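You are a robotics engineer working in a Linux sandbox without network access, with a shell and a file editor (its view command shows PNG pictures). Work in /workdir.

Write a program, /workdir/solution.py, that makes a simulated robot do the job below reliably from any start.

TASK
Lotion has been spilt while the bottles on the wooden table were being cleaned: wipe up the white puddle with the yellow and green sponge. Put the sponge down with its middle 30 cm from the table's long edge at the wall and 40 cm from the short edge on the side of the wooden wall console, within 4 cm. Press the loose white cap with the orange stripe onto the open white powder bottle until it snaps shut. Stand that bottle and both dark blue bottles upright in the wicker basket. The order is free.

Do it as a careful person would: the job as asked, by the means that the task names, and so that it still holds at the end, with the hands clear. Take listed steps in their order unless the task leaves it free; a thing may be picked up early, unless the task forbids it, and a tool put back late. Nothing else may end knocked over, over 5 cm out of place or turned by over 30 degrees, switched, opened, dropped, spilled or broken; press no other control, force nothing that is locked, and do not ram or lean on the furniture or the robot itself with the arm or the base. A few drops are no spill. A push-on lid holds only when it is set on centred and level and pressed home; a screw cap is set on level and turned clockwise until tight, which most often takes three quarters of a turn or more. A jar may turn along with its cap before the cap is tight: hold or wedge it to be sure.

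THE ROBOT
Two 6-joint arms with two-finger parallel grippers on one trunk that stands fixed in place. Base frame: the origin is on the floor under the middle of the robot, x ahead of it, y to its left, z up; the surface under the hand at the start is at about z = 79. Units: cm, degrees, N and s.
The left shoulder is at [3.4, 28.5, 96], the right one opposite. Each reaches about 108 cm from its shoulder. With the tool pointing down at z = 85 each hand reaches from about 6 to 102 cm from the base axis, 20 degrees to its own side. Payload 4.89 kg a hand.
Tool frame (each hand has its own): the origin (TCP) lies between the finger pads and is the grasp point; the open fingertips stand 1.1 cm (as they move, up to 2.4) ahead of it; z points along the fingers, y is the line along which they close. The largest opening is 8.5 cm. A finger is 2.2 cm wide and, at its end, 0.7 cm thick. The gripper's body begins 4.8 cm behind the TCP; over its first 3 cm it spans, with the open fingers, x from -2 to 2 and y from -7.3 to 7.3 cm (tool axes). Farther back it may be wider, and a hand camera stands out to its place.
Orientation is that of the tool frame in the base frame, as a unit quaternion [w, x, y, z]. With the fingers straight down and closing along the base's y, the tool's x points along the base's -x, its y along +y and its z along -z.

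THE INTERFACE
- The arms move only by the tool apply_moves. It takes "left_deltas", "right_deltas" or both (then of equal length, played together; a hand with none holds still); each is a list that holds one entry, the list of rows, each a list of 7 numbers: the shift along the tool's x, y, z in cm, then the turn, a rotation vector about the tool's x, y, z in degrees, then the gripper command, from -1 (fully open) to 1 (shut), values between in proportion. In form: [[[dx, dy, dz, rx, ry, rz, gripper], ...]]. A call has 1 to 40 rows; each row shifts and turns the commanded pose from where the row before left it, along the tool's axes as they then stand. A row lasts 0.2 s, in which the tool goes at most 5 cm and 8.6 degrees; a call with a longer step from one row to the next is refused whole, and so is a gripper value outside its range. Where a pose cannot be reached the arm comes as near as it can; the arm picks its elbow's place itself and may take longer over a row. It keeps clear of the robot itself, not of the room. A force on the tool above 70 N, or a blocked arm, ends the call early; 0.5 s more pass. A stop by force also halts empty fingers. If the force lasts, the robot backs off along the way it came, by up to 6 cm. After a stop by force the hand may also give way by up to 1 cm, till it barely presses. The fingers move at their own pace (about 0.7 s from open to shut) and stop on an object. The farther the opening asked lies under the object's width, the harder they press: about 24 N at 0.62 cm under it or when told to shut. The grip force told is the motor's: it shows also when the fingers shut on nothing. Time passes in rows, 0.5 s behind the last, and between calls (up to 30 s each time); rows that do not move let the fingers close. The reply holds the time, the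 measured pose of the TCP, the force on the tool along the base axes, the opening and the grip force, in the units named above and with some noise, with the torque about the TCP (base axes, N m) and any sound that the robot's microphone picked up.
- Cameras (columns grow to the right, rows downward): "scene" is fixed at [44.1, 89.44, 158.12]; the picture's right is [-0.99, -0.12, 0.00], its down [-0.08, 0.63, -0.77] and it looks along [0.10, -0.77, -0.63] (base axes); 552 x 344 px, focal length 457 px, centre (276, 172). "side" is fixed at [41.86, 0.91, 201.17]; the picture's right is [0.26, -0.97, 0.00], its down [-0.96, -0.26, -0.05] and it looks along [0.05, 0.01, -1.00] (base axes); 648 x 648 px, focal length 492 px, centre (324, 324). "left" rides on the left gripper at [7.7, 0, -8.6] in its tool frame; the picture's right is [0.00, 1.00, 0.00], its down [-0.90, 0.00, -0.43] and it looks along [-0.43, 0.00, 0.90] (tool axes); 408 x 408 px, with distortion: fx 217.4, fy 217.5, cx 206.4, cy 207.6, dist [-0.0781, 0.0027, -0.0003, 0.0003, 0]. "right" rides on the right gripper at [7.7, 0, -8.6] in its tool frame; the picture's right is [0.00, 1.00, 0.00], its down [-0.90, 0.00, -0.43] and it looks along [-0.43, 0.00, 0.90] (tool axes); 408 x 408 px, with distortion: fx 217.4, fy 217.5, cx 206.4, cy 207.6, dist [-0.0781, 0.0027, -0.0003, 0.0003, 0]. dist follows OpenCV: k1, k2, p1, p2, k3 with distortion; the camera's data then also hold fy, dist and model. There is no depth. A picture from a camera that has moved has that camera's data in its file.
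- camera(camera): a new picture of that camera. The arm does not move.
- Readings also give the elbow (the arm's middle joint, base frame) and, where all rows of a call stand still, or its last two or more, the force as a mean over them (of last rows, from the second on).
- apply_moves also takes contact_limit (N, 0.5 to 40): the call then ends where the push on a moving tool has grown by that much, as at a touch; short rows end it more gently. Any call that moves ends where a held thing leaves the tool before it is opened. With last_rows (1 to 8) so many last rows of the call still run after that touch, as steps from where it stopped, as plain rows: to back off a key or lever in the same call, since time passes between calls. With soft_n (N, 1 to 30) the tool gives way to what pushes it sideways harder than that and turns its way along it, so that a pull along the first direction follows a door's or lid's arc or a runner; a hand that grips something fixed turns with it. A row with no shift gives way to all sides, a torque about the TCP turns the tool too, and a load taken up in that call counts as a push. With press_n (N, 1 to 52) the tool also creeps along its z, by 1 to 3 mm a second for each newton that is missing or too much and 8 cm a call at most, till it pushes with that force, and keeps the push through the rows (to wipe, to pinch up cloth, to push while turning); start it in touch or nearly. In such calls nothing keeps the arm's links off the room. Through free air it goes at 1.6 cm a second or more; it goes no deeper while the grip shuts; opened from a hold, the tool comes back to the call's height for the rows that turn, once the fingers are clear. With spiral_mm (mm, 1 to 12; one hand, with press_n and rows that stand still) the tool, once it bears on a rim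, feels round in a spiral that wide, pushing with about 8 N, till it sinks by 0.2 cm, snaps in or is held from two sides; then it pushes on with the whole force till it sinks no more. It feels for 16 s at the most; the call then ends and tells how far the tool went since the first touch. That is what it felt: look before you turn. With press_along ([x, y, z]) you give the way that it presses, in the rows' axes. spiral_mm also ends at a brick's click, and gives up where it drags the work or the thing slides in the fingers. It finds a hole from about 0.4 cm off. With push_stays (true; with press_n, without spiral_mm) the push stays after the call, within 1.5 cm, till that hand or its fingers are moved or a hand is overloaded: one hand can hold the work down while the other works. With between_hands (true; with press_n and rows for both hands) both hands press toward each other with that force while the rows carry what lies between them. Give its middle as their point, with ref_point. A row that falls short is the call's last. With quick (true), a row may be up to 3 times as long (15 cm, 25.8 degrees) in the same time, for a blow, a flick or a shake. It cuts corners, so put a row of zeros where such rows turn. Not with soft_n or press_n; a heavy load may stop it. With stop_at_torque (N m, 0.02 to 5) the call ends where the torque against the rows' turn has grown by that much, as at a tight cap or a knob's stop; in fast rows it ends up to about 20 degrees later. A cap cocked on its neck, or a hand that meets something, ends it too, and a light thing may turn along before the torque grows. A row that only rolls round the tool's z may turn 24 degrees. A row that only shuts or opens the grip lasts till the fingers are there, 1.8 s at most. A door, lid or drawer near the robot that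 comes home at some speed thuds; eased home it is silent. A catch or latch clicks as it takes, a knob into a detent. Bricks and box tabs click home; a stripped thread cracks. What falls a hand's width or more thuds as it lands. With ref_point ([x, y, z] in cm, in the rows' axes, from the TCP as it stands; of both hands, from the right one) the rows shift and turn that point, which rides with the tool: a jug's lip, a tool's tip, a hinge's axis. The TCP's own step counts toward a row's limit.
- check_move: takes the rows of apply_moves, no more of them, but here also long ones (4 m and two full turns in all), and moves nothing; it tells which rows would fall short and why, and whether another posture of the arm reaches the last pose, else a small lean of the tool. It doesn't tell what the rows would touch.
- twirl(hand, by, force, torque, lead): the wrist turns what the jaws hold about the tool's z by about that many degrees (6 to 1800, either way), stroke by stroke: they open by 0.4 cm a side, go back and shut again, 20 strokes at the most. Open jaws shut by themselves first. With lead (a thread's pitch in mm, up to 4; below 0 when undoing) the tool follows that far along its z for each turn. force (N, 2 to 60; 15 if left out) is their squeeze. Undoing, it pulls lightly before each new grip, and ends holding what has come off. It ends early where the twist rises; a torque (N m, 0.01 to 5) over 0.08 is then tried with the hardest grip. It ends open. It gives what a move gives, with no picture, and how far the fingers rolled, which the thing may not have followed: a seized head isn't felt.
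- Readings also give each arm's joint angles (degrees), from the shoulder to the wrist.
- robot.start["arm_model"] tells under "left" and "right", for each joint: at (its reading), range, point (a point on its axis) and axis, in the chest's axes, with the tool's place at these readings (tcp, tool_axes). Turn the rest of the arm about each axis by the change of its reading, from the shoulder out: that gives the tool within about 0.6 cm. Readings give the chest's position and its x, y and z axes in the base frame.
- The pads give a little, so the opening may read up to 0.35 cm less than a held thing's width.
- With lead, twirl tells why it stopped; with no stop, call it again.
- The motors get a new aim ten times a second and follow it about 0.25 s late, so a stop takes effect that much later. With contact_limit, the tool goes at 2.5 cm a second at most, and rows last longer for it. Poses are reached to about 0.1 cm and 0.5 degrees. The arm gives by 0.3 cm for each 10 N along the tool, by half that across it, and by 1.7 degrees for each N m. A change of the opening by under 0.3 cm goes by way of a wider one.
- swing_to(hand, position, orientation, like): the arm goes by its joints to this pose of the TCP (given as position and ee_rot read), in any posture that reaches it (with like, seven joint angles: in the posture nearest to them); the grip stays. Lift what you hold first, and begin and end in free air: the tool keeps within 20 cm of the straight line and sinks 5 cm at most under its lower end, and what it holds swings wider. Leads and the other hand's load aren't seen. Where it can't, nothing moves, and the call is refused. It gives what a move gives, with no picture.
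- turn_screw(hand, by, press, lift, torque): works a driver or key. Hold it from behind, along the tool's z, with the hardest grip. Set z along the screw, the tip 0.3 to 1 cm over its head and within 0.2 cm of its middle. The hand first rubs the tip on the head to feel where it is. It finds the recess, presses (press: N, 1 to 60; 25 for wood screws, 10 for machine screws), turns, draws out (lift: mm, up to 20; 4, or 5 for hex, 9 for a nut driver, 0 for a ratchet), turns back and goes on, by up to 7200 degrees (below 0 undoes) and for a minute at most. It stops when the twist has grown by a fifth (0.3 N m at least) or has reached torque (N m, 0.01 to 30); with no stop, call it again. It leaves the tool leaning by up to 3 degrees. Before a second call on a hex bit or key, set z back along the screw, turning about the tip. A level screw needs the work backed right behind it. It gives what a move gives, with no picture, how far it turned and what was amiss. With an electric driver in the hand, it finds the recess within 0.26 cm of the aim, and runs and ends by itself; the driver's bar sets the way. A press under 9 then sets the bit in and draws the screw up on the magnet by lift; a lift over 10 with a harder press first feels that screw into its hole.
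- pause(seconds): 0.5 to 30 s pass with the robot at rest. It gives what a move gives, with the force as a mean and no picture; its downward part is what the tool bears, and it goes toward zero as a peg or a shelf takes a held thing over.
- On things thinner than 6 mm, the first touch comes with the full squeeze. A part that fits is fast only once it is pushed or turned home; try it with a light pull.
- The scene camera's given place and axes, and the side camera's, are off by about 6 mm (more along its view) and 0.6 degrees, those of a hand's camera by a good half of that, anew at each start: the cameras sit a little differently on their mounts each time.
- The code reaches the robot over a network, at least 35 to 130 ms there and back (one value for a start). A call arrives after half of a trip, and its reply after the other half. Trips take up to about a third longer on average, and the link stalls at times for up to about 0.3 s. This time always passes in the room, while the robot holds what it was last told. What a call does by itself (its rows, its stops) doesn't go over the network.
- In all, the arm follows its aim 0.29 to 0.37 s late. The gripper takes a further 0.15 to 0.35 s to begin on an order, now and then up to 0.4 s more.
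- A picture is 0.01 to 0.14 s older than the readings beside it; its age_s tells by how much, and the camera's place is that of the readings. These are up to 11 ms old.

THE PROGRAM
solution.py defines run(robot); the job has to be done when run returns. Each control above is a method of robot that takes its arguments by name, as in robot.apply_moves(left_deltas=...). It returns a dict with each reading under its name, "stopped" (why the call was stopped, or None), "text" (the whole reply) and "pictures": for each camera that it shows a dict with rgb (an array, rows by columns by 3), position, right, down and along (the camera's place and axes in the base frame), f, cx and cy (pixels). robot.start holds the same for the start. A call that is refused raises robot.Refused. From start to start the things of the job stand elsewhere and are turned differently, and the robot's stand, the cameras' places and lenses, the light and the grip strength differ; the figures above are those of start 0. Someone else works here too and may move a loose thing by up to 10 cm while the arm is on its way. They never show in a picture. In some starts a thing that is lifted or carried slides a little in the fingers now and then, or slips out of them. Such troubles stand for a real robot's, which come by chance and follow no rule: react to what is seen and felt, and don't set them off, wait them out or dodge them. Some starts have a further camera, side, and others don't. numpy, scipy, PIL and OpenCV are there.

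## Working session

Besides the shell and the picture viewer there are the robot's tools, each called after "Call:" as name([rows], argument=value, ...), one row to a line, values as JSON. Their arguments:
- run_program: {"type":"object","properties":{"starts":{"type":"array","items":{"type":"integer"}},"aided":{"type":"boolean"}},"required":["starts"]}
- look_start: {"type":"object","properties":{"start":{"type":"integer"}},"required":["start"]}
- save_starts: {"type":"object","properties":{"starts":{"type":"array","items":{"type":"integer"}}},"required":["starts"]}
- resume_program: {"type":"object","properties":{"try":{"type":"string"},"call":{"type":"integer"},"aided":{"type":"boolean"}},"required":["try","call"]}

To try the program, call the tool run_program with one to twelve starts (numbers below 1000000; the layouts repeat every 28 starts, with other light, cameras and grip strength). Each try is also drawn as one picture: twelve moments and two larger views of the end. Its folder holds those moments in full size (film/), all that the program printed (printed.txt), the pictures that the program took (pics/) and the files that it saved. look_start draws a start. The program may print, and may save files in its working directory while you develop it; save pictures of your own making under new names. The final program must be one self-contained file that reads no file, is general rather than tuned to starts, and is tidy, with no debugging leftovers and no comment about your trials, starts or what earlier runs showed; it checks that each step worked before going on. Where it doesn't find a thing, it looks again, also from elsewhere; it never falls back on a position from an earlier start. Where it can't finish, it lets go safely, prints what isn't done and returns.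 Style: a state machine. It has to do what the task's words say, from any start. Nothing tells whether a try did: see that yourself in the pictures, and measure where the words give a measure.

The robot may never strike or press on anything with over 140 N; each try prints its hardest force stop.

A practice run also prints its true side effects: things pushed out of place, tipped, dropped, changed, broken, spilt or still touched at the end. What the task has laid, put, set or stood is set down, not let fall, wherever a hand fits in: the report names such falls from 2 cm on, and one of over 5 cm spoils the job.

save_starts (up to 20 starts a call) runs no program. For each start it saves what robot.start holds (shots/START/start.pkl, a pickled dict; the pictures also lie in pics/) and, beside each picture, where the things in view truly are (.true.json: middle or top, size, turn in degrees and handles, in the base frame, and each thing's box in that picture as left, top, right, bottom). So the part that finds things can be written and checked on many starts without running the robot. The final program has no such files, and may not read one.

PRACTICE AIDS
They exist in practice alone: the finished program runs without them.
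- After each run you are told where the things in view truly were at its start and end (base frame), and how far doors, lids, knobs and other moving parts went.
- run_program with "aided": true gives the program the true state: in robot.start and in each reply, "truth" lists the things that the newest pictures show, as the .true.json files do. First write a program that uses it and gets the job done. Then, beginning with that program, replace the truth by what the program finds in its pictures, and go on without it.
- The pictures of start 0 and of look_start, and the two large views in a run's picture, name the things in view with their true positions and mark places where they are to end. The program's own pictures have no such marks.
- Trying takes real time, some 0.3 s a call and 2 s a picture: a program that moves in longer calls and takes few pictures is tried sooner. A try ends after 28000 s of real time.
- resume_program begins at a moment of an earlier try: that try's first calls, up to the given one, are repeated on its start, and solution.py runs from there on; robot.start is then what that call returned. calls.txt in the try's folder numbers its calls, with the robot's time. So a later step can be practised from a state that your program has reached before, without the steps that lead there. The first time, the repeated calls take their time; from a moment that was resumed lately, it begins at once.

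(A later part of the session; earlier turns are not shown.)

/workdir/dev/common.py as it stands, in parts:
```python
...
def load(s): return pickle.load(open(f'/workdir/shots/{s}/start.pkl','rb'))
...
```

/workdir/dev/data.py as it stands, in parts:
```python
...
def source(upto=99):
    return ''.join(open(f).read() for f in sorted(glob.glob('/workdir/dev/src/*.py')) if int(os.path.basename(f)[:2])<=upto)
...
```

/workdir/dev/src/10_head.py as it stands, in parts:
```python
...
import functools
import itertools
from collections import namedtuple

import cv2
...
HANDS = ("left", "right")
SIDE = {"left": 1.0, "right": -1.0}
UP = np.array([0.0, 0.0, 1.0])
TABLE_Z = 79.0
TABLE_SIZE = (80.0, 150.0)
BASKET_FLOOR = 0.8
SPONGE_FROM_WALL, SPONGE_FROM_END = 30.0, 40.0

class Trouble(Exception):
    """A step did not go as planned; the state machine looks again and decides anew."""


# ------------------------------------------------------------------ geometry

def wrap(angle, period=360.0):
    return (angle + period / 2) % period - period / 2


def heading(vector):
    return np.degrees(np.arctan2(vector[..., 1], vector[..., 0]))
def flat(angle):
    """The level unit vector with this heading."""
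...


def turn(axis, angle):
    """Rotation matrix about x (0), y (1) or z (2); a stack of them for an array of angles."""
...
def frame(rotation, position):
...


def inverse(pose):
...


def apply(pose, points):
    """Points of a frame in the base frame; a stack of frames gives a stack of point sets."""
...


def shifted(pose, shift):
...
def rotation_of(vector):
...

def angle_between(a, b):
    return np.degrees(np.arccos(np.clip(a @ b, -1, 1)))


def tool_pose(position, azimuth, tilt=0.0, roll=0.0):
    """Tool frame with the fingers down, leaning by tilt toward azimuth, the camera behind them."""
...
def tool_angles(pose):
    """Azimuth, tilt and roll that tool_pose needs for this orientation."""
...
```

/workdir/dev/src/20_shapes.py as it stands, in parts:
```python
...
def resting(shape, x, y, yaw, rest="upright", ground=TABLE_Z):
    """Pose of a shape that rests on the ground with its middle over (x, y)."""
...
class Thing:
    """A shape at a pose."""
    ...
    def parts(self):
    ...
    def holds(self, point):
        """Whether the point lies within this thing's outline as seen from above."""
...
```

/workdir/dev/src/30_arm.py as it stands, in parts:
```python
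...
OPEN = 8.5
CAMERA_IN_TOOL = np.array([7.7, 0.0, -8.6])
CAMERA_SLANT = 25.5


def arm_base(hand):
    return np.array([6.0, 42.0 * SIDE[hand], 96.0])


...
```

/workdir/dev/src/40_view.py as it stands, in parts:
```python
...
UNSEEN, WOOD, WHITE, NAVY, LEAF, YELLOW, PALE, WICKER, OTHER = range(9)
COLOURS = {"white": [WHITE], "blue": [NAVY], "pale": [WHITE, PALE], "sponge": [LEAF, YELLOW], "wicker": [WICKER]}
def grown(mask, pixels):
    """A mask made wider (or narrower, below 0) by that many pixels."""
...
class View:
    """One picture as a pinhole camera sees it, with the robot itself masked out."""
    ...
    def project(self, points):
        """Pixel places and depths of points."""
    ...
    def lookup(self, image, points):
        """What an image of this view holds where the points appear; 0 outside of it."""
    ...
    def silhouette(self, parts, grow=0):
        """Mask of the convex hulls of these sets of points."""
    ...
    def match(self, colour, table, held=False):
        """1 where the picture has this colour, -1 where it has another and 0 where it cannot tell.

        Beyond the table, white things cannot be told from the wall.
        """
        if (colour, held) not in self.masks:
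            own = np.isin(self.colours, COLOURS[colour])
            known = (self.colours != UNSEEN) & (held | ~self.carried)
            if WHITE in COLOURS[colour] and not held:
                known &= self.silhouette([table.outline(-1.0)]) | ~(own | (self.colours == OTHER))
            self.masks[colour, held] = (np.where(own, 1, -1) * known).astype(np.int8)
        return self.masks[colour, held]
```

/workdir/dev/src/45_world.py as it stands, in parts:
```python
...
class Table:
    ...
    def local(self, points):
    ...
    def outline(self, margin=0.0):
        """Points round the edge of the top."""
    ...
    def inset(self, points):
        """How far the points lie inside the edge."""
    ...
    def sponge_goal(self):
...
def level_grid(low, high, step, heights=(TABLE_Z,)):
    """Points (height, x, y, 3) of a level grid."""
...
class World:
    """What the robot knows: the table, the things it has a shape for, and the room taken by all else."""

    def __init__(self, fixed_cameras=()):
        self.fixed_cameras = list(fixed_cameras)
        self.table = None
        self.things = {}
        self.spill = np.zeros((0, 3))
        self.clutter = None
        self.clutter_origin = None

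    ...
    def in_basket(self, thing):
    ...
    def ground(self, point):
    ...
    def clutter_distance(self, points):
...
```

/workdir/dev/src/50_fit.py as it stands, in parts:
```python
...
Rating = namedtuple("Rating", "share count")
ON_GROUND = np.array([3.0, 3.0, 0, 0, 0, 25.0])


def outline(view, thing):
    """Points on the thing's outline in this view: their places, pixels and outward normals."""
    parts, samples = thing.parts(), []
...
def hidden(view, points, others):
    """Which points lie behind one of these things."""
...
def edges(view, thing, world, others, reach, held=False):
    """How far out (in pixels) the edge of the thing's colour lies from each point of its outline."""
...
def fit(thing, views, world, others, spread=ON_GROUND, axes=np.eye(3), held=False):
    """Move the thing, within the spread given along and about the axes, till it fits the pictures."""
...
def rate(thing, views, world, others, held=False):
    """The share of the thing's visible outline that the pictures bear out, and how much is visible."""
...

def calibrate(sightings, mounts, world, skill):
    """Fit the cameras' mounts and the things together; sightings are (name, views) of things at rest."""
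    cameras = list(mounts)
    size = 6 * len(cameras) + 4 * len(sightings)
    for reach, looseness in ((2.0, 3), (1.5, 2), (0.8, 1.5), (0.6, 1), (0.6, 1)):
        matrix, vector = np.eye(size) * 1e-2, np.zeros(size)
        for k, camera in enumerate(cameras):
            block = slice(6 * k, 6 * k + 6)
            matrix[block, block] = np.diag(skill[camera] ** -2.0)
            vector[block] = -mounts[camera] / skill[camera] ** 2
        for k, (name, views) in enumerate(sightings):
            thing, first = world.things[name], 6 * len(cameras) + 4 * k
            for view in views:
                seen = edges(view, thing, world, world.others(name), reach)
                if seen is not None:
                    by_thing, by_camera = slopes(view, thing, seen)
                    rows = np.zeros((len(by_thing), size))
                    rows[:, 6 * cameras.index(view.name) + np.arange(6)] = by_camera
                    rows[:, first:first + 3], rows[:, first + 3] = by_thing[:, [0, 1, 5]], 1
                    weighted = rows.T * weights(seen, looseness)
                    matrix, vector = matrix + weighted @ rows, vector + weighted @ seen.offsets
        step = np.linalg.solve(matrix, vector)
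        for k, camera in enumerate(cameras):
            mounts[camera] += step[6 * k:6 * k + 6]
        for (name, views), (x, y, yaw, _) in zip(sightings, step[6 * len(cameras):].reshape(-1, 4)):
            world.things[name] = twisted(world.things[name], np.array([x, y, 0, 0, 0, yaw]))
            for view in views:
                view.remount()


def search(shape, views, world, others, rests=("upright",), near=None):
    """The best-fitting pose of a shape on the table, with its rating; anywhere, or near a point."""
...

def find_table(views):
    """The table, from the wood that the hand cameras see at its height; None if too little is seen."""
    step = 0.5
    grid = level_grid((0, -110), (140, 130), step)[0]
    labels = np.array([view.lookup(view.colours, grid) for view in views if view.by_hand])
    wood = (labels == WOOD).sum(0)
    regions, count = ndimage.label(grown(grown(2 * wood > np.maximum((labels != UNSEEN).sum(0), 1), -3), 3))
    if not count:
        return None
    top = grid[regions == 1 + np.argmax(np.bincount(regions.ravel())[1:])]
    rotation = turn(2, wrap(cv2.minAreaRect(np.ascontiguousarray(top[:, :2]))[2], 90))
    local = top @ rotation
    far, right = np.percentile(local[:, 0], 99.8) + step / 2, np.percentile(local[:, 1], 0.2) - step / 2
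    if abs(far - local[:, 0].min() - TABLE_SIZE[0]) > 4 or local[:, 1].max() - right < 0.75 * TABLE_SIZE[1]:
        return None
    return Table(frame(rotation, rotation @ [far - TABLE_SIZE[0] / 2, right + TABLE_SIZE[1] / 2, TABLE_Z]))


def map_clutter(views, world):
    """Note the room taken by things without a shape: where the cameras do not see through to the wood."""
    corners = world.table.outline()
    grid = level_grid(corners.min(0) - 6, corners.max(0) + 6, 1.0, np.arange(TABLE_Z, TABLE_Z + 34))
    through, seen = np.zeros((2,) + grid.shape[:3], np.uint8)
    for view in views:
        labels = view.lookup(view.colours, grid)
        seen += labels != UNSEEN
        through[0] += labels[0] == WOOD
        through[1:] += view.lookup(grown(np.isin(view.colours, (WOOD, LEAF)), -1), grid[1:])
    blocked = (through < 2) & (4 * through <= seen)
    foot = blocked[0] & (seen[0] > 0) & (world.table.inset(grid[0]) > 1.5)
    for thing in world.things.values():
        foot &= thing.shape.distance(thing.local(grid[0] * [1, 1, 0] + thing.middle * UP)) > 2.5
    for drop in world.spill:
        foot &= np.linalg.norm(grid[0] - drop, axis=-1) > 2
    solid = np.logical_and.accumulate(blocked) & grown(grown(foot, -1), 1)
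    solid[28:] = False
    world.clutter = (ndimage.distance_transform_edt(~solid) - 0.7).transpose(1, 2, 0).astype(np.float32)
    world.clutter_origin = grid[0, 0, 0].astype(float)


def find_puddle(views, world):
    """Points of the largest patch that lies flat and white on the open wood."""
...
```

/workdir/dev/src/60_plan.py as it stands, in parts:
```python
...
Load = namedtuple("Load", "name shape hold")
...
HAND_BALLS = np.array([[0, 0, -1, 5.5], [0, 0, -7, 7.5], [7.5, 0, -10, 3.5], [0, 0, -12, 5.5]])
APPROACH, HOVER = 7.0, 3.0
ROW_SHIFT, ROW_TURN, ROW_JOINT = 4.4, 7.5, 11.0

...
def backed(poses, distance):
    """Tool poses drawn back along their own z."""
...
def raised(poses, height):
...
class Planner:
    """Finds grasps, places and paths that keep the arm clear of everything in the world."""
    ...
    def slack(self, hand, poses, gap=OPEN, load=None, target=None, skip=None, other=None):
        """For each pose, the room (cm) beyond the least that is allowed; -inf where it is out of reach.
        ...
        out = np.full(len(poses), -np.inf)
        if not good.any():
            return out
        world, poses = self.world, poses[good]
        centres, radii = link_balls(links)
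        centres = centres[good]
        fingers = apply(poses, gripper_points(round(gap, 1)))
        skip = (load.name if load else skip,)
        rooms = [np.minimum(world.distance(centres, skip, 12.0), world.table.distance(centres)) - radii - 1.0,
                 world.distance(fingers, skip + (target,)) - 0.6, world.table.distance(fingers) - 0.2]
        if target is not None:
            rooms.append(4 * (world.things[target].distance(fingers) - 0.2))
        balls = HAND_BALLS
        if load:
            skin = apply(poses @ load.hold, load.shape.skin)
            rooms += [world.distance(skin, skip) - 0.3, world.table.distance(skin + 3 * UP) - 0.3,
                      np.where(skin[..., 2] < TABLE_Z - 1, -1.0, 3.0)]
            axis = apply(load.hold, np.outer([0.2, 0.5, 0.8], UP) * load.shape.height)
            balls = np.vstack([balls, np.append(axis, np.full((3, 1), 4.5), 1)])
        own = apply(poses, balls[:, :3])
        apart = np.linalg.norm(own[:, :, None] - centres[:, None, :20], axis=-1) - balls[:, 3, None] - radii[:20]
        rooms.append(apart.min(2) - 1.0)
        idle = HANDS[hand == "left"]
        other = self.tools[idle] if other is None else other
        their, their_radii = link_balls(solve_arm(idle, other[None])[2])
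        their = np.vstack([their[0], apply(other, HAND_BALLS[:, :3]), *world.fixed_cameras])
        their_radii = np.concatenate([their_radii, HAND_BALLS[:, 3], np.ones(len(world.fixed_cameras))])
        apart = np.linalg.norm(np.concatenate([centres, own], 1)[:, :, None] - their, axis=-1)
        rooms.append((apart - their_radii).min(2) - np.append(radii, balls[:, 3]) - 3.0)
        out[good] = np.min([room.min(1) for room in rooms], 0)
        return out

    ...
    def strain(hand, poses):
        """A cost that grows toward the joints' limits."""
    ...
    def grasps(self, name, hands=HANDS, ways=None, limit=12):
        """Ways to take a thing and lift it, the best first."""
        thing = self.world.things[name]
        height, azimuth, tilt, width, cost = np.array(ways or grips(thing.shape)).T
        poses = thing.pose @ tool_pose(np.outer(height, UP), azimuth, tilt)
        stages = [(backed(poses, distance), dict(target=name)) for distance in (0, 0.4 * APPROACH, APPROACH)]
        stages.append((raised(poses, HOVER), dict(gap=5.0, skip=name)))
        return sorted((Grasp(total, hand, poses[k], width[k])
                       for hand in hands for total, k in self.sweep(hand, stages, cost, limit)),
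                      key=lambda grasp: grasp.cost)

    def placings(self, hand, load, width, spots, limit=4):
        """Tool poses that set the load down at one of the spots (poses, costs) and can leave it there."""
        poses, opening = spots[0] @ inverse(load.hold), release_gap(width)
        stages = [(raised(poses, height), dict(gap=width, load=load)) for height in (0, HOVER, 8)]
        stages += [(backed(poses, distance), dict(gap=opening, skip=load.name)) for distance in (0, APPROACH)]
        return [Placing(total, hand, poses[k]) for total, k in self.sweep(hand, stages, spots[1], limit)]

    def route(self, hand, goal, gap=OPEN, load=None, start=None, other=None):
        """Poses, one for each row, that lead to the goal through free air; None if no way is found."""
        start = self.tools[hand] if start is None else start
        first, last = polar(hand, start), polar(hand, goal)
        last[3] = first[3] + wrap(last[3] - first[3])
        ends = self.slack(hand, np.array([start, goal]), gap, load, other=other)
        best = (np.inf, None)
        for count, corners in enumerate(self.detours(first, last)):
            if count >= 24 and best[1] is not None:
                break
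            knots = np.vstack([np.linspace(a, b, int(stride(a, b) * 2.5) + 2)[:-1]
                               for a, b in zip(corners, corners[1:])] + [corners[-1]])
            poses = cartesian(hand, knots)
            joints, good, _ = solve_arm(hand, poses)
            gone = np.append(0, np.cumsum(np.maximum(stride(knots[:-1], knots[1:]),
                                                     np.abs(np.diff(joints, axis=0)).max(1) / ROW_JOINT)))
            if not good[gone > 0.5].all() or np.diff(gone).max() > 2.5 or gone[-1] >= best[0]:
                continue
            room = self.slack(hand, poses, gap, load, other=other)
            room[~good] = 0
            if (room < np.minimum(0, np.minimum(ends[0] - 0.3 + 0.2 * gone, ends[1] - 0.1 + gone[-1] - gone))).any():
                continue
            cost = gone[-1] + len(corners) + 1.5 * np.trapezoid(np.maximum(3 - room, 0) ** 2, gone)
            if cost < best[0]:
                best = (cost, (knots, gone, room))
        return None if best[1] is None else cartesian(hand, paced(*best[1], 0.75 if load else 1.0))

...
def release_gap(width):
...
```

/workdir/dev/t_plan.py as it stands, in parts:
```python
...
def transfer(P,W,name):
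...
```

```bash
cd /workdir/dev; python - <<'E'
s=open('src/40_view.py').read()
s=s.replace("if WHITE in COLOURS[colour] and not held:","if WHITE in COLOURS[colour]:")
open('src/40_view.py','w').write(s)

s=open('src/50_fit.py').read()
s=s.replace('''def calibrate(sightings''','''def missing(thing, views, world, others, held=False):
    """Whether the pictures show mostly other colours where the thing should be."""
    core = thing.middle + 0.6 * (apply(thing.pose, thing.shape.skin[::3]) - thing.middle)
    votes = np.concatenate([view.lookup(view.match(thing.shape.colour, world.table, held), core)
                            * ~hidden(view, core, others) for view in views])
    return (votes < 0).sum() > (votes > 0).sum() + 0.15 * len(core)


def calibrate(sightings''')
s=s.replace("    for reach, looseness in ((2.0, 3), (1.5, 2), (0.8, 1.5), (0.6, 1), (0.6, 1)):","    for reach, looseness in ((2.0, 5), (1.6, 3), (1.2, 2), (0.8, 1.5), (0.6, 1), (0.6, 1)):")
s=s.replace("seen = edges(view, thing, world, world.others(name), reach)","seen = edges(view, thing, world, world.others(name), reach * (1 if view.by_hand else 1.8))")
s=s.replace("def calibrate(sightings, mounts, world, skill):","def calibrate(sightings, mounts, world):")
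s=s.replace('''            block = slice(6 * k, 6 * k + 6)
            matrix[block, block] = np.diag(skill[camera] ** -2.0)
            vector[block] = -mounts[camera] / skill[camera] ** 2
''','''            block, error = slice(6 * k, 6 * k + 6), HAND_MOUNT_ERROR if camera in HANDS else FIXED_MOUNT_ERROR
            matrix[block, block], vector[block] = np.diag(error ** -2), -mounts[camera] / error ** 2
''')
s=s.replace('''ON_GROUND = np.array([3.0, 3.0, 0, 0, 0, 25.0])
''','''ON_GROUND = np.array([3.0, 3.0, 0, 0, 0, 25.0])
IN_HAND = np.array([1.0, 0.2, 1.0, 1.0, 7.0, 8.0])
HAND_MOUNT_ERROR = np.array([0.33, 0.33, 0.45, 0.35, 0.35, 0.35])
FIXED_MOUNT_ERROR = np.array([0.6, 0.6, 1.2, 0.6, 0.6, 0.6])
''')
s=s.replace('''def find_table(views):''','''def find_traces(view, world, low, high):
    """Points between these corners where the wood is paler than around them, and whether all were in view."""
    grid = level_grid(low - 4, high + 4, 0.15)[0]
    picture = cv2.remap(cv2.GaussianBlur(view.rgb, (0, 0), 0.8), view.project(grid)[0].astype(np.float32), None,
                        cv2.INTER_LINEAR)
    around = cv2.medianBlur(picture, 61).astype(float) + 4
    gain = np.log((picture + 4.0) / around)
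    clear = view.lookup((view.colours != UNSEEN) & ~view.carried
                        & ~view.silhouette([part for thing in world.others() for part in thing.parts()], 4), grid)
    wanted = ((grid[..., :2] > low[:2]) & (grid[..., :2] < high[:2])).all(-1)
    wanted &= (world.clutter_distance(grid + UP) > 1.5) & (world.table.inset(grid) > 1.5)
    pale = (gain[..., 2] > 0.3) & (gain[..., 2] - gain[..., 0] > 0.25) & (gain[..., 1] > -0.05) & clear & wanted
    return grid[grown(grown(pale, -1), 1)].astype(float), clear[wanted].mean() > 0.95


def find_table(views):''')
open('src/50_fit.py','w').write(s)

s=open('src/45_world.py').read()
s=s.replace('''    def __init__(self, fixed_cameras=()):
        self.fixed_cameras = list(fixed_cameras)
''','''    def __init__(self):
        self.fixed_cameras = {}
''')
open('src/45_world.py','w').write(s)

s=open('src/60_plan.py').read()
s=s.replace("*world.fixed_cameras])","*world.fixed_cameras.values()])")
s=s.replace('''        rooms = [np.minimum(world.distance(centres, skip, 12.0), world.table.distance(centres)) - radii - 1.0,
                 world.distance(fingers, skip + (target,)) - 0.6, world.table.distance(fingers) - 0.2]
''','''        if world.clutter is None:
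            rooms = [fingers[..., 2] - TABLE_Z - TALLEST]
        else:
            rooms = [np.minimum(world.distance(centres, skip, 12.0), world.table.distance(centres)) - radii - 1.0,
                     world.distance(fingers, skip + (target,)) - 0.6, world.table.distance(fingers) - 0.2]
''')
s+='''def table_spots(world, name, near, rest="upright"):
    """Poses for a thing on the open table, with costs that grow with the distance from a point."""
    shape, corners = world.things[name].shape, world.table.outline()
    places = level_grid(corners.min(0), corners.max(0), 4.0).reshape(-1, 3).astype(float)
    room = np.minimum(world.distance(places + 0.4 * UP, (name,), 14.0), world.table.inset(places))
    room = np.minimum(room, np.linalg.norm(places[:, None] - world.spill, axis=2).min(1, initial=20.0))
    cost = 0.04 * np.linalg.norm((places - near)[:, :2], axis=1) + 0.4 * np.maximum(13 - room, 0)
    cost[(room < 6) | np.array([world.ground(place) > TABLE_Z for place in places])] = np.inf
    chosen = [k for k in np.argsort(cost)[:40] if cost[k] < np.inf]
    return (np.array([resting(shape, *places[k, :2], yaw, rest) for k in chosen for yaw in range(0, 360, 30)]),
            np.repeat(cost[chosen], 12))


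def sponge_spots(world, rest="upright"):
    """Poses for the sponge at its goal."""
    return np.array([resting(SPONGE, *world.table.sponge_goal[:2], yaw, rest) for yaw in range(0, 360, 15)]), np.zeros(24)


def seats(bottle):
    """The two poses of the cap, home on this bottle."""
    return bottle.pose @ frame(turn(2, np.array([0.0, 180.0])), SHOULDER * UP), np.zeros(2)


'''
open('src/60_plan.py','w').write(s)
s=open('src/10_head.py').read()
s=s.replace("BASKET_FLOOR = 0.8\n","TALLEST = 28\nBASKET_FLOOR = 0.8\n")
open('src/10_head.py','w').write(s)
s=open('src/50_fit.py').read()
s=s.replace("solid[28:] = False","solid[TALLEST:] = False").replace("np.arange(TABLE_Z, TABLE_Z + 34))","TABLE_Z + np.arange(TALLEST + 6))")
open('src/50_fit.py','w').write(s)
E
cat > src/70_body.py <<'E'
# ------------------------------------------------------------------ moving

class Body:
    """Plays moves on the robot and keeps its latest readings."""

    def __init__(self, robot, world):
        self.robot, self.world = robot, world
        self.tools, self.gaps, self.sounds = {}, {}, []
        self.hand, self.load = None, None
        self.note(robot.start)
        self.aims, self.openings = dict(self.tools), dict(self.gaps)
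        self.planner = Planner(world, self.tools)

    def note(self, reply):
        self.reply = reply
        for hand in HANDS:
            rotation = Rotation.from_quat(np.roll(reply[hand + "_ee_rot"], -1)).as_matrix()
            self.tools[hand] = frame(rotation, reply[hand + "_position"])
            self.gaps[hand] = reply[hand + "_finger_gap"]
        self.sounds += re.findall("snap|pop|thud", str(reply.get("heard", "")))
        if self.load:
            self.hold(self.hand, self.load)

    def hold(self, hand, load):
        self.hand, self.load = hand, load
        self.world.things[load.name] = Thing(load.shape, self.tools[hand] @ load.hold)

    def load_of(self, hand):
        return self.load if hand == self.hand else None

    def force(self, hand):
        return np.array(self.reply.get(hand + "_mean force", self.reply[hand + "_force"]), float)

    def gripping(self):
        return self.gaps[self.hand] > 1.0 and self.reply[self.hand + "_grip_force"] > 1.5

    def play(self, hand, poses, still=0, **options):
        """Run through the poses, one a row; tells why the move stopped, or None."""
        aims = [self.aims[hand], *poses]
        aims += aims[-1:] * still
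        steps = [inverse(a) @ b for a, b in zip(aims, aims[1:])]
        grip = float(np.clip(1 - 2 * self.openings[hand] / OPEN, -1, 1))
        rows = np.array([[*step[:3, 3], *Rotation.from_matrix(step[:3, :3]).as_rotvec(True), grip] for step in steps])
        for part in np.array_split(np.arange(len(rows)), (len(rows) + 39) // 40):
            self.note(self.robot.apply_moves(**{hand + "_deltas": [rows[part].tolist()]}, **options))
            stopped = self.reply["stopped"]
            self.aims[hand] = self.tools[hand] if stopped or "press_n" in options else aims[part[-1] + 1]
            if self.load and not self.gripping():
                lost, self.load = self.load, None
                raise Dropped(lost.name)
            if stopped:
                return stopped
        return None

    def line(self, hand, goal, pace=1.0, still=0, **options):
        """Go straight to the goal at that many cm a row."""
        start = self.aims[hand]
        shift, spin = goal[:3, 3] - start[:3, 3], Rotation.from_matrix(start[:3, :3].T @ goal[:3, :3]).as_rotvec(True)
        count = int(max(np.linalg.norm(shift) / pace, np.linalg.norm(spin) / min(3 * pace, ROW_TURN))) + 1
        poses = [frame(start[:3, :3] @ rotation_of(spin * k / count), start[:3, 3] + shift * k / count)
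                 for k in range(1, count + 1)]
        return self.play(hand, poses, still, **options)

    def miss(self, hand, goal):
        """How far the tool is from the goal, in cm and degrees."""
        error = inverse(self.tools[hand]) @ goal
        return np.linalg.norm(error[:3, 3]), np.degrees(Rotation.from_matrix(error[:3, :3]).magnitude())

    def settle(self, hand, goal, within):
        """Make up for the arm's give till the tool is that close to the goal."""
        for _ in range(4):
            distance, angle = self.miss(hand, goal)
            if distance < within and angle < 8 * within:
                return
            if distance > 4 or angle > 12:
                raise Trouble("the arm fell short")
            self.line(hand, self.aims[hand] @ inverse(self.tools[hand]) @ goal, still=1)

    def travel(self, hand, goal, within=0.7):
        """Go to the goal through free air, with whatever the hand holds."""
        if max(self.miss(hand, goal)) < 0.3:
            return
        gap = max(self.gaps[hand], self.openings[hand])
        poses = self.planner.route(hand, goal, gap, self.load_of(hand), self.aims[hand])
        if poses is None:
            raise Trouble("no free way for the %s arm" % hand)
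        if self.play(hand, poses, still=1):
            raise Trouble("the %s arm was stopped on its way" % hand)
        self.settle(hand, goal, within)

    def park(self, hand):
        self.travel(hand, self.planner.park(hand))

    def set_gap(self, hand, opening):
        """Open or shut the fingers with the arm at rest."""
        if abs(opening - self.openings[hand]) > 0.2:
            self.openings[hand] = opening
            self.play(hand, [], still=1)

    def let_go(self):
        """Open the fingers round the load and draw them off it."""
        hand, self.load = self.hand, None
        self.set_gap(hand, release_gap(self.gaps[hand]))
        self.line(hand, backed(self.aims[hand], APPROACH), 1.0)


E
cat > src/75_eyes.py <<'E'
# ------------------------------------------------------------------ seeing

WANTED = {"basket": BASKET, "blue bottle": BLUE, "other blue bottle": BLUE, "green bottle": GREEN,
          "powder bottle": POWDER, "cap": CAP, "sponge": SPONGE}
FALLEN = {BLUE: ("flat", "edge"), POWDER: ("flat", "edge"), CAPPED: ("flat", "edge"), GREEN: ("flat",),
          CAP: ("flat", "inverted"), SPONGE: ("flat",), BASKET: ()}
GOOD_FIT = 0.62


def viewpoint(hand, place, azimuth, tilt):
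    """Tool pose that puts the left hand's camera at this place, or the right one's at its mirror image."""
    pose = tool_pose(np.array(place) * [1, SIDE[hand], 1], azimuth * SIDE[hand], tilt)
    return pose @ frame(np.eye(3), -CAMERA_IN_TOOL)


class Eyes:
    """Takes pictures and keeps the world in step with them."""

    def __init__(self, robot, world, body):
        self.robot, self.world, self.body = robot, world, body
        self.fixed = ["scene", "side"]
        self.mounts = {camera: np.zeros(6) for camera in (*HANDS, *self.fixed)}
        self.shapes = dict(WANTED)
        self.calibrated = False

    def snap(self, *cameras):
        body, views = self.body, []
        carried = [self.world.things[body.load.name]] if body.load else []
        for camera in cameras:
            try:
                picture = self.robot.camera(camera=camera)["pictures"][camera]
            except self.robot.Refused:
                self.fixed.remove(camera)
                continue
            if camera not in HANDS:
                self.world.fixed_cameras[camera] = np.array(picture["position"], float)
            views.append(View(camera, picture, self.mounts[camera], body.tools, body.gaps, carried))
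        return views

    def look(self, hand):
        """Fresh pictures from the hand and the fixed cameras, with the world brought up to date."""
        views = self.snap(*self.fixed, hand)
        self.update(views)
        return views

    def update(self, views):
        """Follow the things that are no longer where they were; one that cannot be followed is a Trouble."""
        world = self.world
        for name in [name for name in world.things if not (self.body.load and name == self.body.load.name)]:
            thing, others = world.things[name], world.others(name)
            rating = rate(thing, views, world, others)
            if rating.count < 25 or rating.share >= GOOD_FIT:
                continue
            found, better = search(thing.shape, views, world, others, near=(thing.middle, 16))
            if better.share >= max(GOOD_FIT, rating.share + 0.15) and better.count >= 25:
                world.things[name] = found
            elif missing(thing, views, world, others):
                raise Trouble("the %s is not where it was" % name)

    def sharpen(self, name, views):
        """Refine a thing at rest on close pictures."""
        world = self.world
        world.things[name] = fit(world.things[name], views, world, world.others(name), ON_GROUND / 4)

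    def check_load(self, views):
        """Find how the load sits in the fingers now."""
        body, world = self.body, self.world
        tool, thing, others = body.tools[body.hand], world.things[body.load.name], world.others(body.load.name)
        across = np.cross(tool[:3, 1], thing.pose[:3, 2])
        axes = np.stack([across / np.linalg.norm(across), tool[:3, 1], thing.pose[:3, 2]], 1)
        found = fit(thing, views, world, others, IN_HAND, axes, held=True)
        body.hold(body.hand, body.load._replace(hold=inverse(tool) @ found.pose))
        return rate(found, views, world, others, held=True)

    def survey(self, round_number):
        """Look over the whole table from many sides, each round from other places, and find everything anew."""
        body, views = self.body, []
        shift = np.array([[0, 0, 0], [-4, 9, 3], [-3, -7, -2]][round_number % 3])
        for hand in HANDS:
            body.set_gap(hand, OPEN)
            body.park(hand)
        for hand in HANDS:
            for place, azimuth, tilt in (((40, 27, 137), 0, -12), ((64, 22, 132), 0, 8), ((75, 20, 124), -60, -5),
                                         ((79, 48, 128), -90, 0)):
                pose = viewpoint(hand, place + shift, azimuth, tilt)
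                if body.planner.slack(hand, pose[None])[0] > 0:
                    body.travel(hand, pose)
                    views += self.snap(hand)
            body.park(hand)
        views += self.snap(*HANDS, *self.fixed)
        self.interpret(views)
        return views

    def interpret(self, views):
        world = self.world
        world.table = world.table if self.calibrated else find_table(views)
        if world.table is None:
            raise Trouble("the table was not found")
        if not self.calibrated:
            self.find_all([view for view in views if view.by_hand], 0.4, fallen=False)
            calibrate([(name, views) for name in world.things], self.mounts, world)
            for camera in list(self.fixed):
                own = [view for view in views if view.name == camera]
                ratings = [rate(thing, own, world, world.others(name)) for name, thing in world.things.items()]
                if sum(r.share * r.count for r in ratings) < 0.5 * sum(r.count for r in ratings):
                    self.fixed.remove(camera)
            for view in views:
                view.masks.clear()
            world.table = find_table(views) or world.table
        views = [view for view in views if view.by_hand or view.name in self.fixed]
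        self.find_all(views, GOOD_FIT - 0.1, fallen=True)
        if not self.calibrated or len(world.spill):
            puddle = find_puddle(views, world)
            world.spill = puddle if len(puddle) else world.spill
        map_clutter(views, world)
        self.calibrated = True

    def find_all(self, views, least, fallen):
        """Keep the things that the pictures bear out, and search the whole table for the others."""
        world = self.world
        for name, thing in list(world.things.items()):
            if rate(thing, views, world, world.others(name)).share < 0.75:
                del world.things[name]
        for name, shape in self.shapes.items():
            if name not in world.things:
                thing, rating = search(shape, views, world, world.others())
                if fallen and rating.share < 0.75 and FALLEN[shape]:
                    thing, rating = max((thing, rating), search(shape, views, world, world.others(), FALLEN[shape]),
                                        key=lambda pair: pair[1].share)
                if rating.share >= least:
                    world.things[name] = thing


E
python - <<'E'
s=open('/workdir/dev/src/10_head.py').read()
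s=s.replace("import itertools\n","import itertools\nimport re\n")
s=s.replace('''looks again and decides anew."""
''','''looks again and decides anew."""


class Dropped(Trouble):
    """The thing in the hand has left the fingers."""

    def __init__(self, name):
        super().__init__("the %s left the fingers" % name)
        self.name = name
''')
open('/workdir/dev/src/10_head.py','w').write(s)
E
grep -n "heard\|snap\|left the tool" -r ../runs/00[45678]*/printed.txt | cut -c1-420 | head -8; cat ../runs/005_start36/calls.txt | head -5 | cut -c1-200
```

```text
../runs/004_start8/printed.txt:14:go left 29.8 [67.12, 12.07, 102.86] F [-0.5, 0.4, 0.5] T [-0.03, 0.0, -0.06] gap 0.03 19.3 stopped in row 8 (left hand): the held thing left the tool; the commanded pose is now the measured one 
../runs/005_start36/printed.txt:38:go left 88.9 [78.44, 26.9, 95.46] F [1.01, -1.0, 14.96] T [0.02, -0.01, 0.01] gap 4.07 22.7  {'heard': 'snap'}
../runs/005_start36/printed.txt:50:go left 107.6 [78.34, 26.82, 95.96] F [0.26, 0.02, -0.09] T [-0.02, 0.0, 0.02] gap 4.02 21.9  {'heard': 'pop'}
../runs/006_start36/printed.txt:4:press left 80.0 [78.7, 26.76, 95.45] F [-2.85, 0.71, 15.83] T [0.05, 0.19, 0.02] gap 4.09 23.2  {'heard': 'snap'}
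../runs/008_start36/printed.txt:5:grip right 76.0 [39.63, -15.87, 81.87] F [0.22, -0.03, 1.41] T [-0.04, -0.02, -0.02] gap 4.86 7.3 stopped in row 1 (right hand): the held thing left the tool; the commanded pose is now the measured one 
1 2.5 s apply_moves
2 5.3 s apply_moves
3 5.4 s camera
4 9.2 s apply_moves
5 9.3 s camera
```

```bash
cd /workdir/dev; python - <<'E'
s=open('src/60_plan.py').read()
s=s.replace('''        stages = [(raised(poses, height), dict(gap=width, load=load)) for height in (0, HOVER, 8)]
''','''        hover = self.hover(load.shape, spots[0][0])
        stages = [(raised(poses, share * hover), dict(gap=width, load=load)) for share in (0, 0.3, 0.65, 1)]
''')
s=s.replace('''    def placings(self, hand, load, width, spots, limit=4):
        """Tool poses that set the load down at one of the spots (poses, costs) and can leave it there."""
''','''    def hover(self, shape, spot):
        """How high over its spot a load waits for the last look: clear of the basket's rim, if it is to go in."""
        inside = self.world.in_basket(Thing(shape, spot))
        return max(TABLE_Z + BASKET.height + 2.5 - spot[2, 3] if inside else 0, 4.0)

    def placings(self, hand, load, width, spots, limit=1):
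        """Tool poses that set the load down at one of the spots (poses, costs) and can leave it there."""
        if not len(spots[0]):
            return []
''')
s=s.replace('''    def route(self, hand''','''    def transfer(self, name, spots):
        """The best grasp from which the thing can be set down at one of the spots, with the whole cost."""
        thing, best = self.world.things[name], (np.inf, None)
        for grasp in self.grasps(name):
            if grasp.cost >= best[0]:
                break
            load = Load(name, thing.shape, inverse(grasp.pose) @ thing.pose)
            for placing in self.placings(grasp.hand, load, grasp.width, spots):
                best = min(best, (grasp.cost + placing.cost, grasp), key=lambda pair: pair[0])
        return best

    def stroke(self, hand, load, spill):
        """Tool poses at the corners of a wipe to and fro over these points, or None."""
        best = (np.inf, None)
        for yaw in range(0, 360, 15):
            along, across = flat(yaw), flat(yaw + 90)
            u, v = spill @ along, spill @ across
            lanes = (v.min() + v.max()) / 2 + np.array([0, 1, -1]) * max(np.ptp(v) / 2 - 0.8, 1.2)
            ends = (u.min() - SPONGE.half[0] - 0.8, u.max() + SPONGE.half[0] - 0.5)
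            corners = [end * along + lane * across for k, lane in enumerate(lanes) for end in ends[::(-1) ** k]]
            poses = np.array([resting(SPONGE, x, y, yaw) for x, y, _ in corners]) @ inverse(load.hold)
            between = np.vstack([poses, shifted(poses[0], (ends[1] - ends[0]) / 2 * along)[None], raised(poses, 4)])
            room = self.slack(hand, between, SPONGE_GAP, load).min()
            cost = (self.strain(hand, poses).max() + max(3 - room, 0) + 0.5 * np.ptp(v)
                    + abs(wrap(yaw - self.world.things[load.name].yaw)) / 200)
            if room > 0 and cost < best[0]:
                best = (cost, poses)
        return best[1]

    def route(self, hand''')
s=s.replace("APPROACH, HOVER = 7.0, 3.0\n","APPROACH, LIFT = 7.0, 3.0\nSPONGE_GAP = 4.3\n").replace("raised(poses, HOVER)","raised(poses, LIFT)")
open('src/60_plan.py','w').write(s)
E
cat > src/80_job.py <<'E'
# ------------------------------------------------------------------ the job

Task = namedtuple("Task", "name state spots delay")
BOTTLES = ("powder bottle", "blue bottle", "other blue bottle")
TRIES, STEPS = 5, 150


class Job:
    """The state machine: each state does one step, checks it and returns the next state."""

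    def __init__(self, robot):
        self.world = World()
        self.body = Body(robot, self.world)
        self.eyes = Eyes(robot, self.world, self.body)
        self.planner = self.body.planner
        self.task, self.grasp = None, None
        self.tries = Counter()
        self.surveys, self.surveys_in_vain = 0, 0
        self.just_surveyed, self.wiped = False, False

    def run(self):
        state = self.survey
        for _ in range(STEPS):
            try:
                state = state()
            except (Trouble, self.body.robot.Refused) as trouble:
                print("Trouble:", trouble)
                state = self.recover
            if state is None:
                break
        self.finish()

    # ---- what is left to do

    @property
    def capped(self):
        return self.eyes.shapes["powder bottle"] is CAPPED

    def stowed(self, name):
        thing = self.world.things.get(name)
        return thing is not None and thing.upright and self.world.in_basket(thing)

    def sponge_laid(self):
        sponge = self.world.things.get("sponge")
        return sponge is not None and np.linalg.norm((sponge.middle - self.world.table.sponge_goal)[:2]) < 2.0

    def undone(self):
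        """What the task still asks for, in words."""
        if self.world.table is None:
            return ["everything, since the table was not found"]
        checks = [(self.stowed(name), "standing the %s in the basket" % name) for name in BOTTLES]
        checks += [(self.capped, "capping the powder bottle"), (self.wiped, "wiping up the puddle"),
                   (self.sponge_laid(), "putting the sponge in its place")]
        return [words for done, words in checks if not done]

    def tasks(self):
        """The steps that can be taken now; one with a delay comes first only if it is much easier."""
        world, things, tasks = self.world, self.world.things, []
        for name in BOTTLES:
            if name in things and "basket" in things and not self.stowed(name):
                nearness = -min(np.linalg.norm((things[name].middle - arm_base(hand))[:2]) for hand in HANDS)
                tasks.append(Task(name, self.put, functools.partial(basket_spots, world, name),
                                  0 if name == "powder bottle" else 12 + nearness / 12))
        if "cap" in things and self.stowed("powder bottle"):
            tasks.append(Task("cap", self.cap, lambda: seats(things["powder bottle"]), -3))
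        if "sponge" in things and (len(world.spill) or not self.sponge_laid()):
            tasks.append(Task("sponge", self.wipe, functools.partial(sponge_spots, world), 30))
        return [task for task in tasks if self.tries[task.name, task.state] < TRIES]

    # ---- the states

    def survey(self):
        self.surveys += 1
        self.surveys_in_vain += 1
        if self.surveys_in_vain > 4:
            return None
        self.eyes.survey(self.surveys - 1)
        self.just_surveyed = True
        if self.surveys_in_vain < 3 and any(name not in self.world.things for name in self.eyes.shapes):
            return self.survey
        return self.choose

    def choose(self):
        best = (np.inf, None, None)
        for task in sorted(self.tasks(), key=lambda task: task.delay):
            if task.delay < best[0]:
                cost, grasp = self.planner.transfer(task.name, task.spots())
                best = min(best, (cost + task.delay, task, grasp), key=lambda plan: plan[0])
        _, self.task, self.grasp = best
        if self.task is None:
            return None if self.just_surveyed and not self.undone() else self.survey
        self.tries[self.task.name, self.task.state] += 1
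        self.just_surveyed, self.surveys_in_vain = False, 0
        return self.take

    def take(self):
        body, eyes, things = self.body, self.eyes, self.world.things
        name, hand, pose = self.task.name, self.grasp.hand, self.grasp.pose
        hold = inverse(pose) @ things[name].pose
        body.park(other_hand(hand))
        body.set_gap(hand, OPEN)
        body.travel(hand, backed(pose, APPROACH))
        eyes.sharpen(name, eyes.look(hand))
        planned, pose = pose, things[name].pose @ inverse(hold)
        way_in = np.array([backed(pose, share * APPROACH) for share in (0, 0.4, 0.8)])
        if max(gulf(planned, pose) / [1.5, 12]) > 1 or self.planner.slack(hand, way_in, target=name).min() < -0.4:
            self.tries[name, self.task.state] -= 0.5
            return self.choose
        body.line(hand, way_in[2])
        if body.line(hand, pose, 0.5, still=1, contact_limit=6):
            body.line(hand, way_in[2])
            raise Trouble("the fingers met something on their way to the %s" % name)
        body.settle(hand, pose, 0.15)
        if missing(things[name], eyes.snap(hand), self.world, self.world.others(name)):
            body.line(hand, way_in[2])
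            raise Trouble("the %s is not between the fingers" % name)
        body.set_gap(hand, SPONGE_GAP if name == "sponge" else 0.0)
        hold = inverse(body.tools[hand]) @ things[name].pose
        hold[1, 3] -= (hold @ np.append(things[name].local(pose[:3, 3]) * UP, 1))[1]
        body.hold(hand, Load(name, things[name].shape, hold))
        if not body.gripping() or (name != "sponge" and not -0.7 < body.gaps[hand] - self.grasp.width < 1.6):
            body.let_go()
            raise Trouble("the %s was not gripped" % name)
        return self.task.state

    def lift(self):
        body = self.body
        body.line(body.hand, raised(body.aims[body.hand], LIFT), 0.75)

    def put(self):
        """Carry the load to one of the task's spots and set it down there."""
        self.lift()
        self.set_down(self.task.spots)
        return self.choose

    def set_down(self, spots):
        body, eyes, world = self.body, self.eyes, self.world
        hand, name, shape = body.hand, body.load.name, body.load.shape
        for _ in range(4):
            placings = self.planner.placings(hand, body.load, body.gaps[hand], spots())
            if not placings:
                raise Trouble("there is no place for the %s" % name)
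            spot = placings[0].pose @ body.load.hold
            hover = self.planner.hover(shape, spot)
            body.travel(hand, raised(placings[0].pose, hover))
            before = [thing.middle for thing in world.others(name)]
            eyes.check_load(eyes.look(hand))
            pose = spot @ inverse(body.load.hold)
            way_down = np.array([raised(pose, share * hover) for share in (0, 0.3, 0.65, 1)])
            if (np.abs(np.subtract(before, [thing.middle for thing in world.others(name)])).max(initial=0) < 1
                    and self.planner.slack(hand, way_down, body.gaps[hand], body.load).min() > -0.3):
                break
        else:
            raise Trouble("the place for the %s does not hold still" % name)
        body.line(hand, way_down[-1])
        touched = body.line(hand, raised(pose, -2.0), 0.5, contact_limit=3.5)
        if not touched or body.tools[hand][2, 3] - pose[2, 3] > 2.0:
            body.line(hand, way_down[-1])
            raise Trouble("the %s did not come to rest where it should" % name)
        body.let_go()
        world.things[name] = Thing(shape, spot)
        eyes.sharpen(name, eyes.look(hand))

    def cap(self):
        """Line the cap up with the neck, feel it on and press it home."""
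        body, eyes, world = self.body, self.eyes, self.world
        hand, name = body.hand, "powder bottle"
        self.lift()
        for _ in range(3):
            placings = self.planner.placings(hand, body.load, body.gaps[hand], self.task.spots())
            if not placings:
                raise Trouble("the cap cannot be brought onto the bottle")
            aside = np.array([raised(placings[0].pose, height) @ frame(np.eye(3), [-shift, 0, 0])
                              for height in (5, 8, 11) for shift in (6, 4)])
            room = self.planner.slack(hand, aside, body.gaps[hand], body.load)
            body.travel(hand, aside[np.argmax(np.minimum(room, 1.5))])
            before = world.things[name]
            views = eyes.look(hand)
            eyes.check_load(views)
            eyes.sharpen(name, views)
            if max(gulf(before.pose, world.things[name].pose) / [1.0, 12]) < 1:
                break
        seat = min(self.task.spots()[0], key=lambda spot: gulf(spot, world.things["cap"].pose)[1])
        body.travel(hand, raised(seat @ inverse(body.load.hold), 3.0))
        for offset in [np.zeros(3)] + [0.3 * flat(angle) for angle in range(0, 360, 60)]:
            pose = shifted(seat @ inverse(body.load.hold), offset)
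            body.line(hand, raised(pose, 2.4))
            body.settle(hand, raised(pose, 2.4), 0.06)
            body.line(hand, raised(body.aims[hand], -3.4), 0.25, contact_limit=5)
            if body.tools[hand][2, 3] - pose[2, 3] < 1.1:
                break
        else:
            raise Trouble("the cap does not go over the neck")
        body.sounds.clear()
        body.play(hand, [], still=12, press_n=18, press_along=(-body.tools[hand][2, :3]).tolist())
        if body.sounds[-1:] != ["snap"]:
            body.line(hand, raised(pose, 4), 0.5)
            raise Trouble("the cap did not snap")
        body.let_go()
        del world.things["cap"], eyes.shapes["cap"]
        eyes.shapes[name] = CAPPED
        world.things[name] = Thing(CAPPED, world.things[name].pose)
        return self.choose

    def wipe(self):
        """Wipe to and fro over the spill, look, and go over what is left."""
        body, world = self.body, self.world
        hand = body.hand
        self.lift()
        touched = world.spill
        for _ in range(5):
            if not len(world.spill):
                break
            corners = self.planner.stroke(hand, body.load, world.spill)
            if corners is None:
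                raise Trouble("there is no room to wipe")
            body.travel(hand, raised(corners[0], 3))
            if not body.line(hand, raised(corners[0], -1.5), 0.4, contact_limit=3):
                raise Trouble("the sponge did not reach the table")
            depth = body.tools[hand][2, 3] - corners[0][2, 3] - 0.3
            for corner in corners:
                if body.line(hand, raised(corner, depth), 1.0):
                    raise Trouble("the wipe was stopped")
            self.lift()
            touched = np.vstack([touched, (corners @ body.load.hold)[:, :3, 3]])
            world.spill = self.inspect(touched.min(0) - 5, touched.max(0) + 5)
            self.wiped = not len(world.spill)
        self.set_down(self.task.spots)
        return self.choose

    def inspect(self, low, high):
        """What is left of the spill between these corners."""
        body, hand = self.body, self.body.hand
        middle = (low + high) / 2
        azimuth = tool_angles(body.tools[hand])[0]
        poses = np.array([tool_pose(middle + height * UP + 7 * flat(azimuth + change), azimuth + change, tilt)
                          for height in (24, 30) for tilt in (0, 15) for change in (0, 45, -45, 90, -90, 180)])
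        for pose in poses[self.planner.slack(hand, poses, SPONGE_GAP, body.load) > 1][::4]:
            body.travel(hand, pose)
            traces, in_view = find_traces(self.eyes.snap(hand)[0], self.world, low, high)
            if in_view or len(traces):
                return traces
        raise Trouble("the wiped place could not be seen")

    def recover(self):
        """Get rid of the load, if any, and look at everything again."""
        body = self.body
        if body.load:
            name = body.load.name
            self.tries[name, self.recover] += 1
            if self.tries[name, self.recover] > 2 * TRIES:
                return None
            self.set_down(functools.partial(table_spots, self.world, name, self.world.things[name].middle))
        return self.survey

    def finish(self):
        for hand in HANDS:
            try:
                self.body.park(hand)
            except (Trouble, self.body.robot.Refused) as trouble:
                print("Trouble:", trouble)
        undone = self.undone()
        print("Not done: %s." % "; ".join(undone) if undone else "The job is done.")


def run(robot):
    Job(robot).run()
E
python - <<'E'
s=open('/workdir/dev/src/10_head.py').read()
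s=s.replace("from collections import namedtuple","from collections import Counter, namedtuple")
s=s.replace('''def angle_between''','''def gulf(a, b):
    """How far two poses are apart, in cm and degrees."""
    step = inverse(a) @ b
    return np.array([np.linalg.norm(step[:3, 3]), np.degrees(Rotation.from_matrix(step[:3, :3]).magnitude())])


def angle_between''')
open('/workdir/dev/src/10_head.py','w').write(s)
s=open('/workdir/dev/src/30_arm.py').read()
s=s.replace('''def arm_base''','''def other_hand(hand):
    return HANDS[hand == "left"]


def arm_base''').replace("CAMERA_SLANT = 25.5\n","")
open('/workdir/dev/src/30_arm.py','w').write(s)
s=open('/workdir/dev/src/60_plan.py').read()
s=s.replace('HANDS[hand == "left"]','other_hand(hand)')
open('/workdir/dev/src/60_plan.py','w').write(s)
s=open('/workdir/dev/src/70_body.py').read()
a=s.index('    def miss('); b=s.index('    def settle')
s=s[:a]+s[b:]
s=s.replace("self.miss(hand, goal)","gulf(self.tools[hand], goal)")
open('/workdir/dev/src/70_body.py','w').write(s)
E
cat > debug.py <<'E'


# ================================================================== DEV ONLY
import pickle as _pk, time as _time, traceback as _tb
_log = open("log.txt", "w")
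def _say(*a): print(*a, file=_log, flush=True)
def _r(x, n=2): return np.round(np.asarray(x, float), n).tolist()
class _Spy:
    def __init__(s, robot):
        s._r, s.start, s.Refused, s.pics, s.n, s.last, s.job, s.truth = robot, robot.start, robot.Refused, [], 0, robot.start, None, None
    def camera(s, camera):
        r = s._r.camera(camera=camera); s.n += 1
        p = dict(r["pictures"][camera]); p.update(cam=camera, tag=s.n, truth=r.get("truth"), read={k: v for k, v in s.last.items() if k not in ("pictures", "truth", "text", "arm_model")})
        ok, p["png"] = cv2.imencode(".png", p.pop("rgb"))
        j = s.job
        p["things"] = {n: (t.shape.name, t.pose) for n, t in j.world.things.items()}; p["mount"] = j.eyes.mounts[camera].copy(); p["load"] = j.body.load and j.body.load.name
        s.pics.append(p); s.truth = (s.truth if s.pics[-2:][0]["tag"] == s.n - 1 and s.truth else []) + (r.get("truth") or [])
        _say(s.n, "pic", camera, len(s.pics) - 1)
        return r
    def apply_moves(s, **k):
        r = s.last = s._r.apply_moves(**k); s.n += 1
        h = "left" if "left_deltas" in k else "right"
        _say(s.n, r["time"], h[0], len(k[h + "_deltas"][0]), r[h + "_position"], "F", r.get(h + "_mean force", r[h + "_force"]), "gap", r[h + "_finger_gap"], r[h + "_grip_force"],
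             {a: b for a, b in k.items() if "deltas" not in a} or "", (r["stopped"] or "")[:110], r.get("heard", ""))
        return r
def _errs(job, names):
    T = job.body.robot.truth or []
    for n in names:
        t = job.world.things.get(n)
        if t is None: _say("   ", n, "MISSING"); continue
        size = {BLUE: 7.7, POWDER: 7.3, CAPPED: 7.3, CAP: 7.0, BASKET: 34.0, GREEN: 7.4}.get(t.shape)
        c = [x for x in T if "centre" in x and (x.get("size", [0])[0] == size or (t.shape is SPONGE and x["name"] == "sponge"))]
        m = t.pose[:3, 3] + t.pose[:3, 2] * {BLUE: 9.4, CAPPED: 7.35, GREEN: 8.7}.get(t.shape, t.shape.half[2])
        e = ""
        if c:
            x = min(c, key=lambda x: np.linalg.norm(m - x["centre"])); e = f"err {_r(m - x['centre'])} yaw {wrap(t.yaw - x.get('yaw', t.yaw), 180):.0f} truetilt {x.get('tilt')}"
        _say("   ", n, _r(t.middle, 1), f"yaw {t.yaw:.0f} lean {t.lean:.1f}", e)
def _wrap(cls, name, after=None, show=True):
    f = getattr(cls, name)
    def g(self, *a, **k):
        if show: _say("==", name, self.task.name if cls is Job and self.task else "")
        try: out = f(self, *a, **k)
        except Trouble as t: _say("!!", name, t); raise
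        if after: after(self, out, *a)
        return out
    g.__name__ = name; setattr(cls, name, g)
for _n in ("survey", "take", "put", "cap", "wipe", "recover", "right", "turn_over"):
    if hasattr(Job, _n): _wrap(Job, _n)
_wrap(Job, "choose", lambda s, o: s.task and _say("   plan", s.task.name, s.task.state.__name__, s.grasp.hand, _r(s.grasp.cost, 1), _r(tool_angles(s.grasp.pose), 0), s.grasp.width), False)
_wrap(Eyes, "interpret", lambda s, o, v: (_errs(s.robot.job, s.shapes), _say("    table", _r(s.world.table.pose[:2, 3]), "spill", len(s.world.spill), s.fixed, {k: _r(m, 1) for k, m in s.mounts.items() if k in HANDS})), False)
_wrap(Eyes, "sharpen", lambda s, o, n, v: _errs(s.robot.job, [n]), False)
_wrap(Eyes, "check_load", lambda s, o, v: (_say("    load", o), _errs(s.robot.job, [s.body.load.name])), False)
_wrap(Job, "inspect", lambda s, o, *a: _say("    traces", len(o), len(o) and _r(o.mean(0), 1)), False)
def run(robot):
    spy = _Spy(robot); job = spy.job = Job(spy); t0 = _time.process_time()
    try:
        if "HOOK" in globals(): HOOK(job)
        else: job.run()
    finally:
        _pk.dump(spy.pics, open("pics.pkl", "wb")); print("calls", spy.n, "t", spy.last["time"], "cpu", round(_time.process_time() - t0))
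E
cat > build.py <<'E'
import sys; from data import source
s=source()
if 'final' not in sys.argv:
    s+=open('/workdir/dev/debug.py').read()
    for f in sys.argv[1:]: s+=open('/workdir/dev/'+f).read()
open('/workdir/solution.py','w').write(s); compile(s,'solution.py','exec'); print(len(s.splitlines()),'lines')
E
python build.py
```

```text
1656 lines
```

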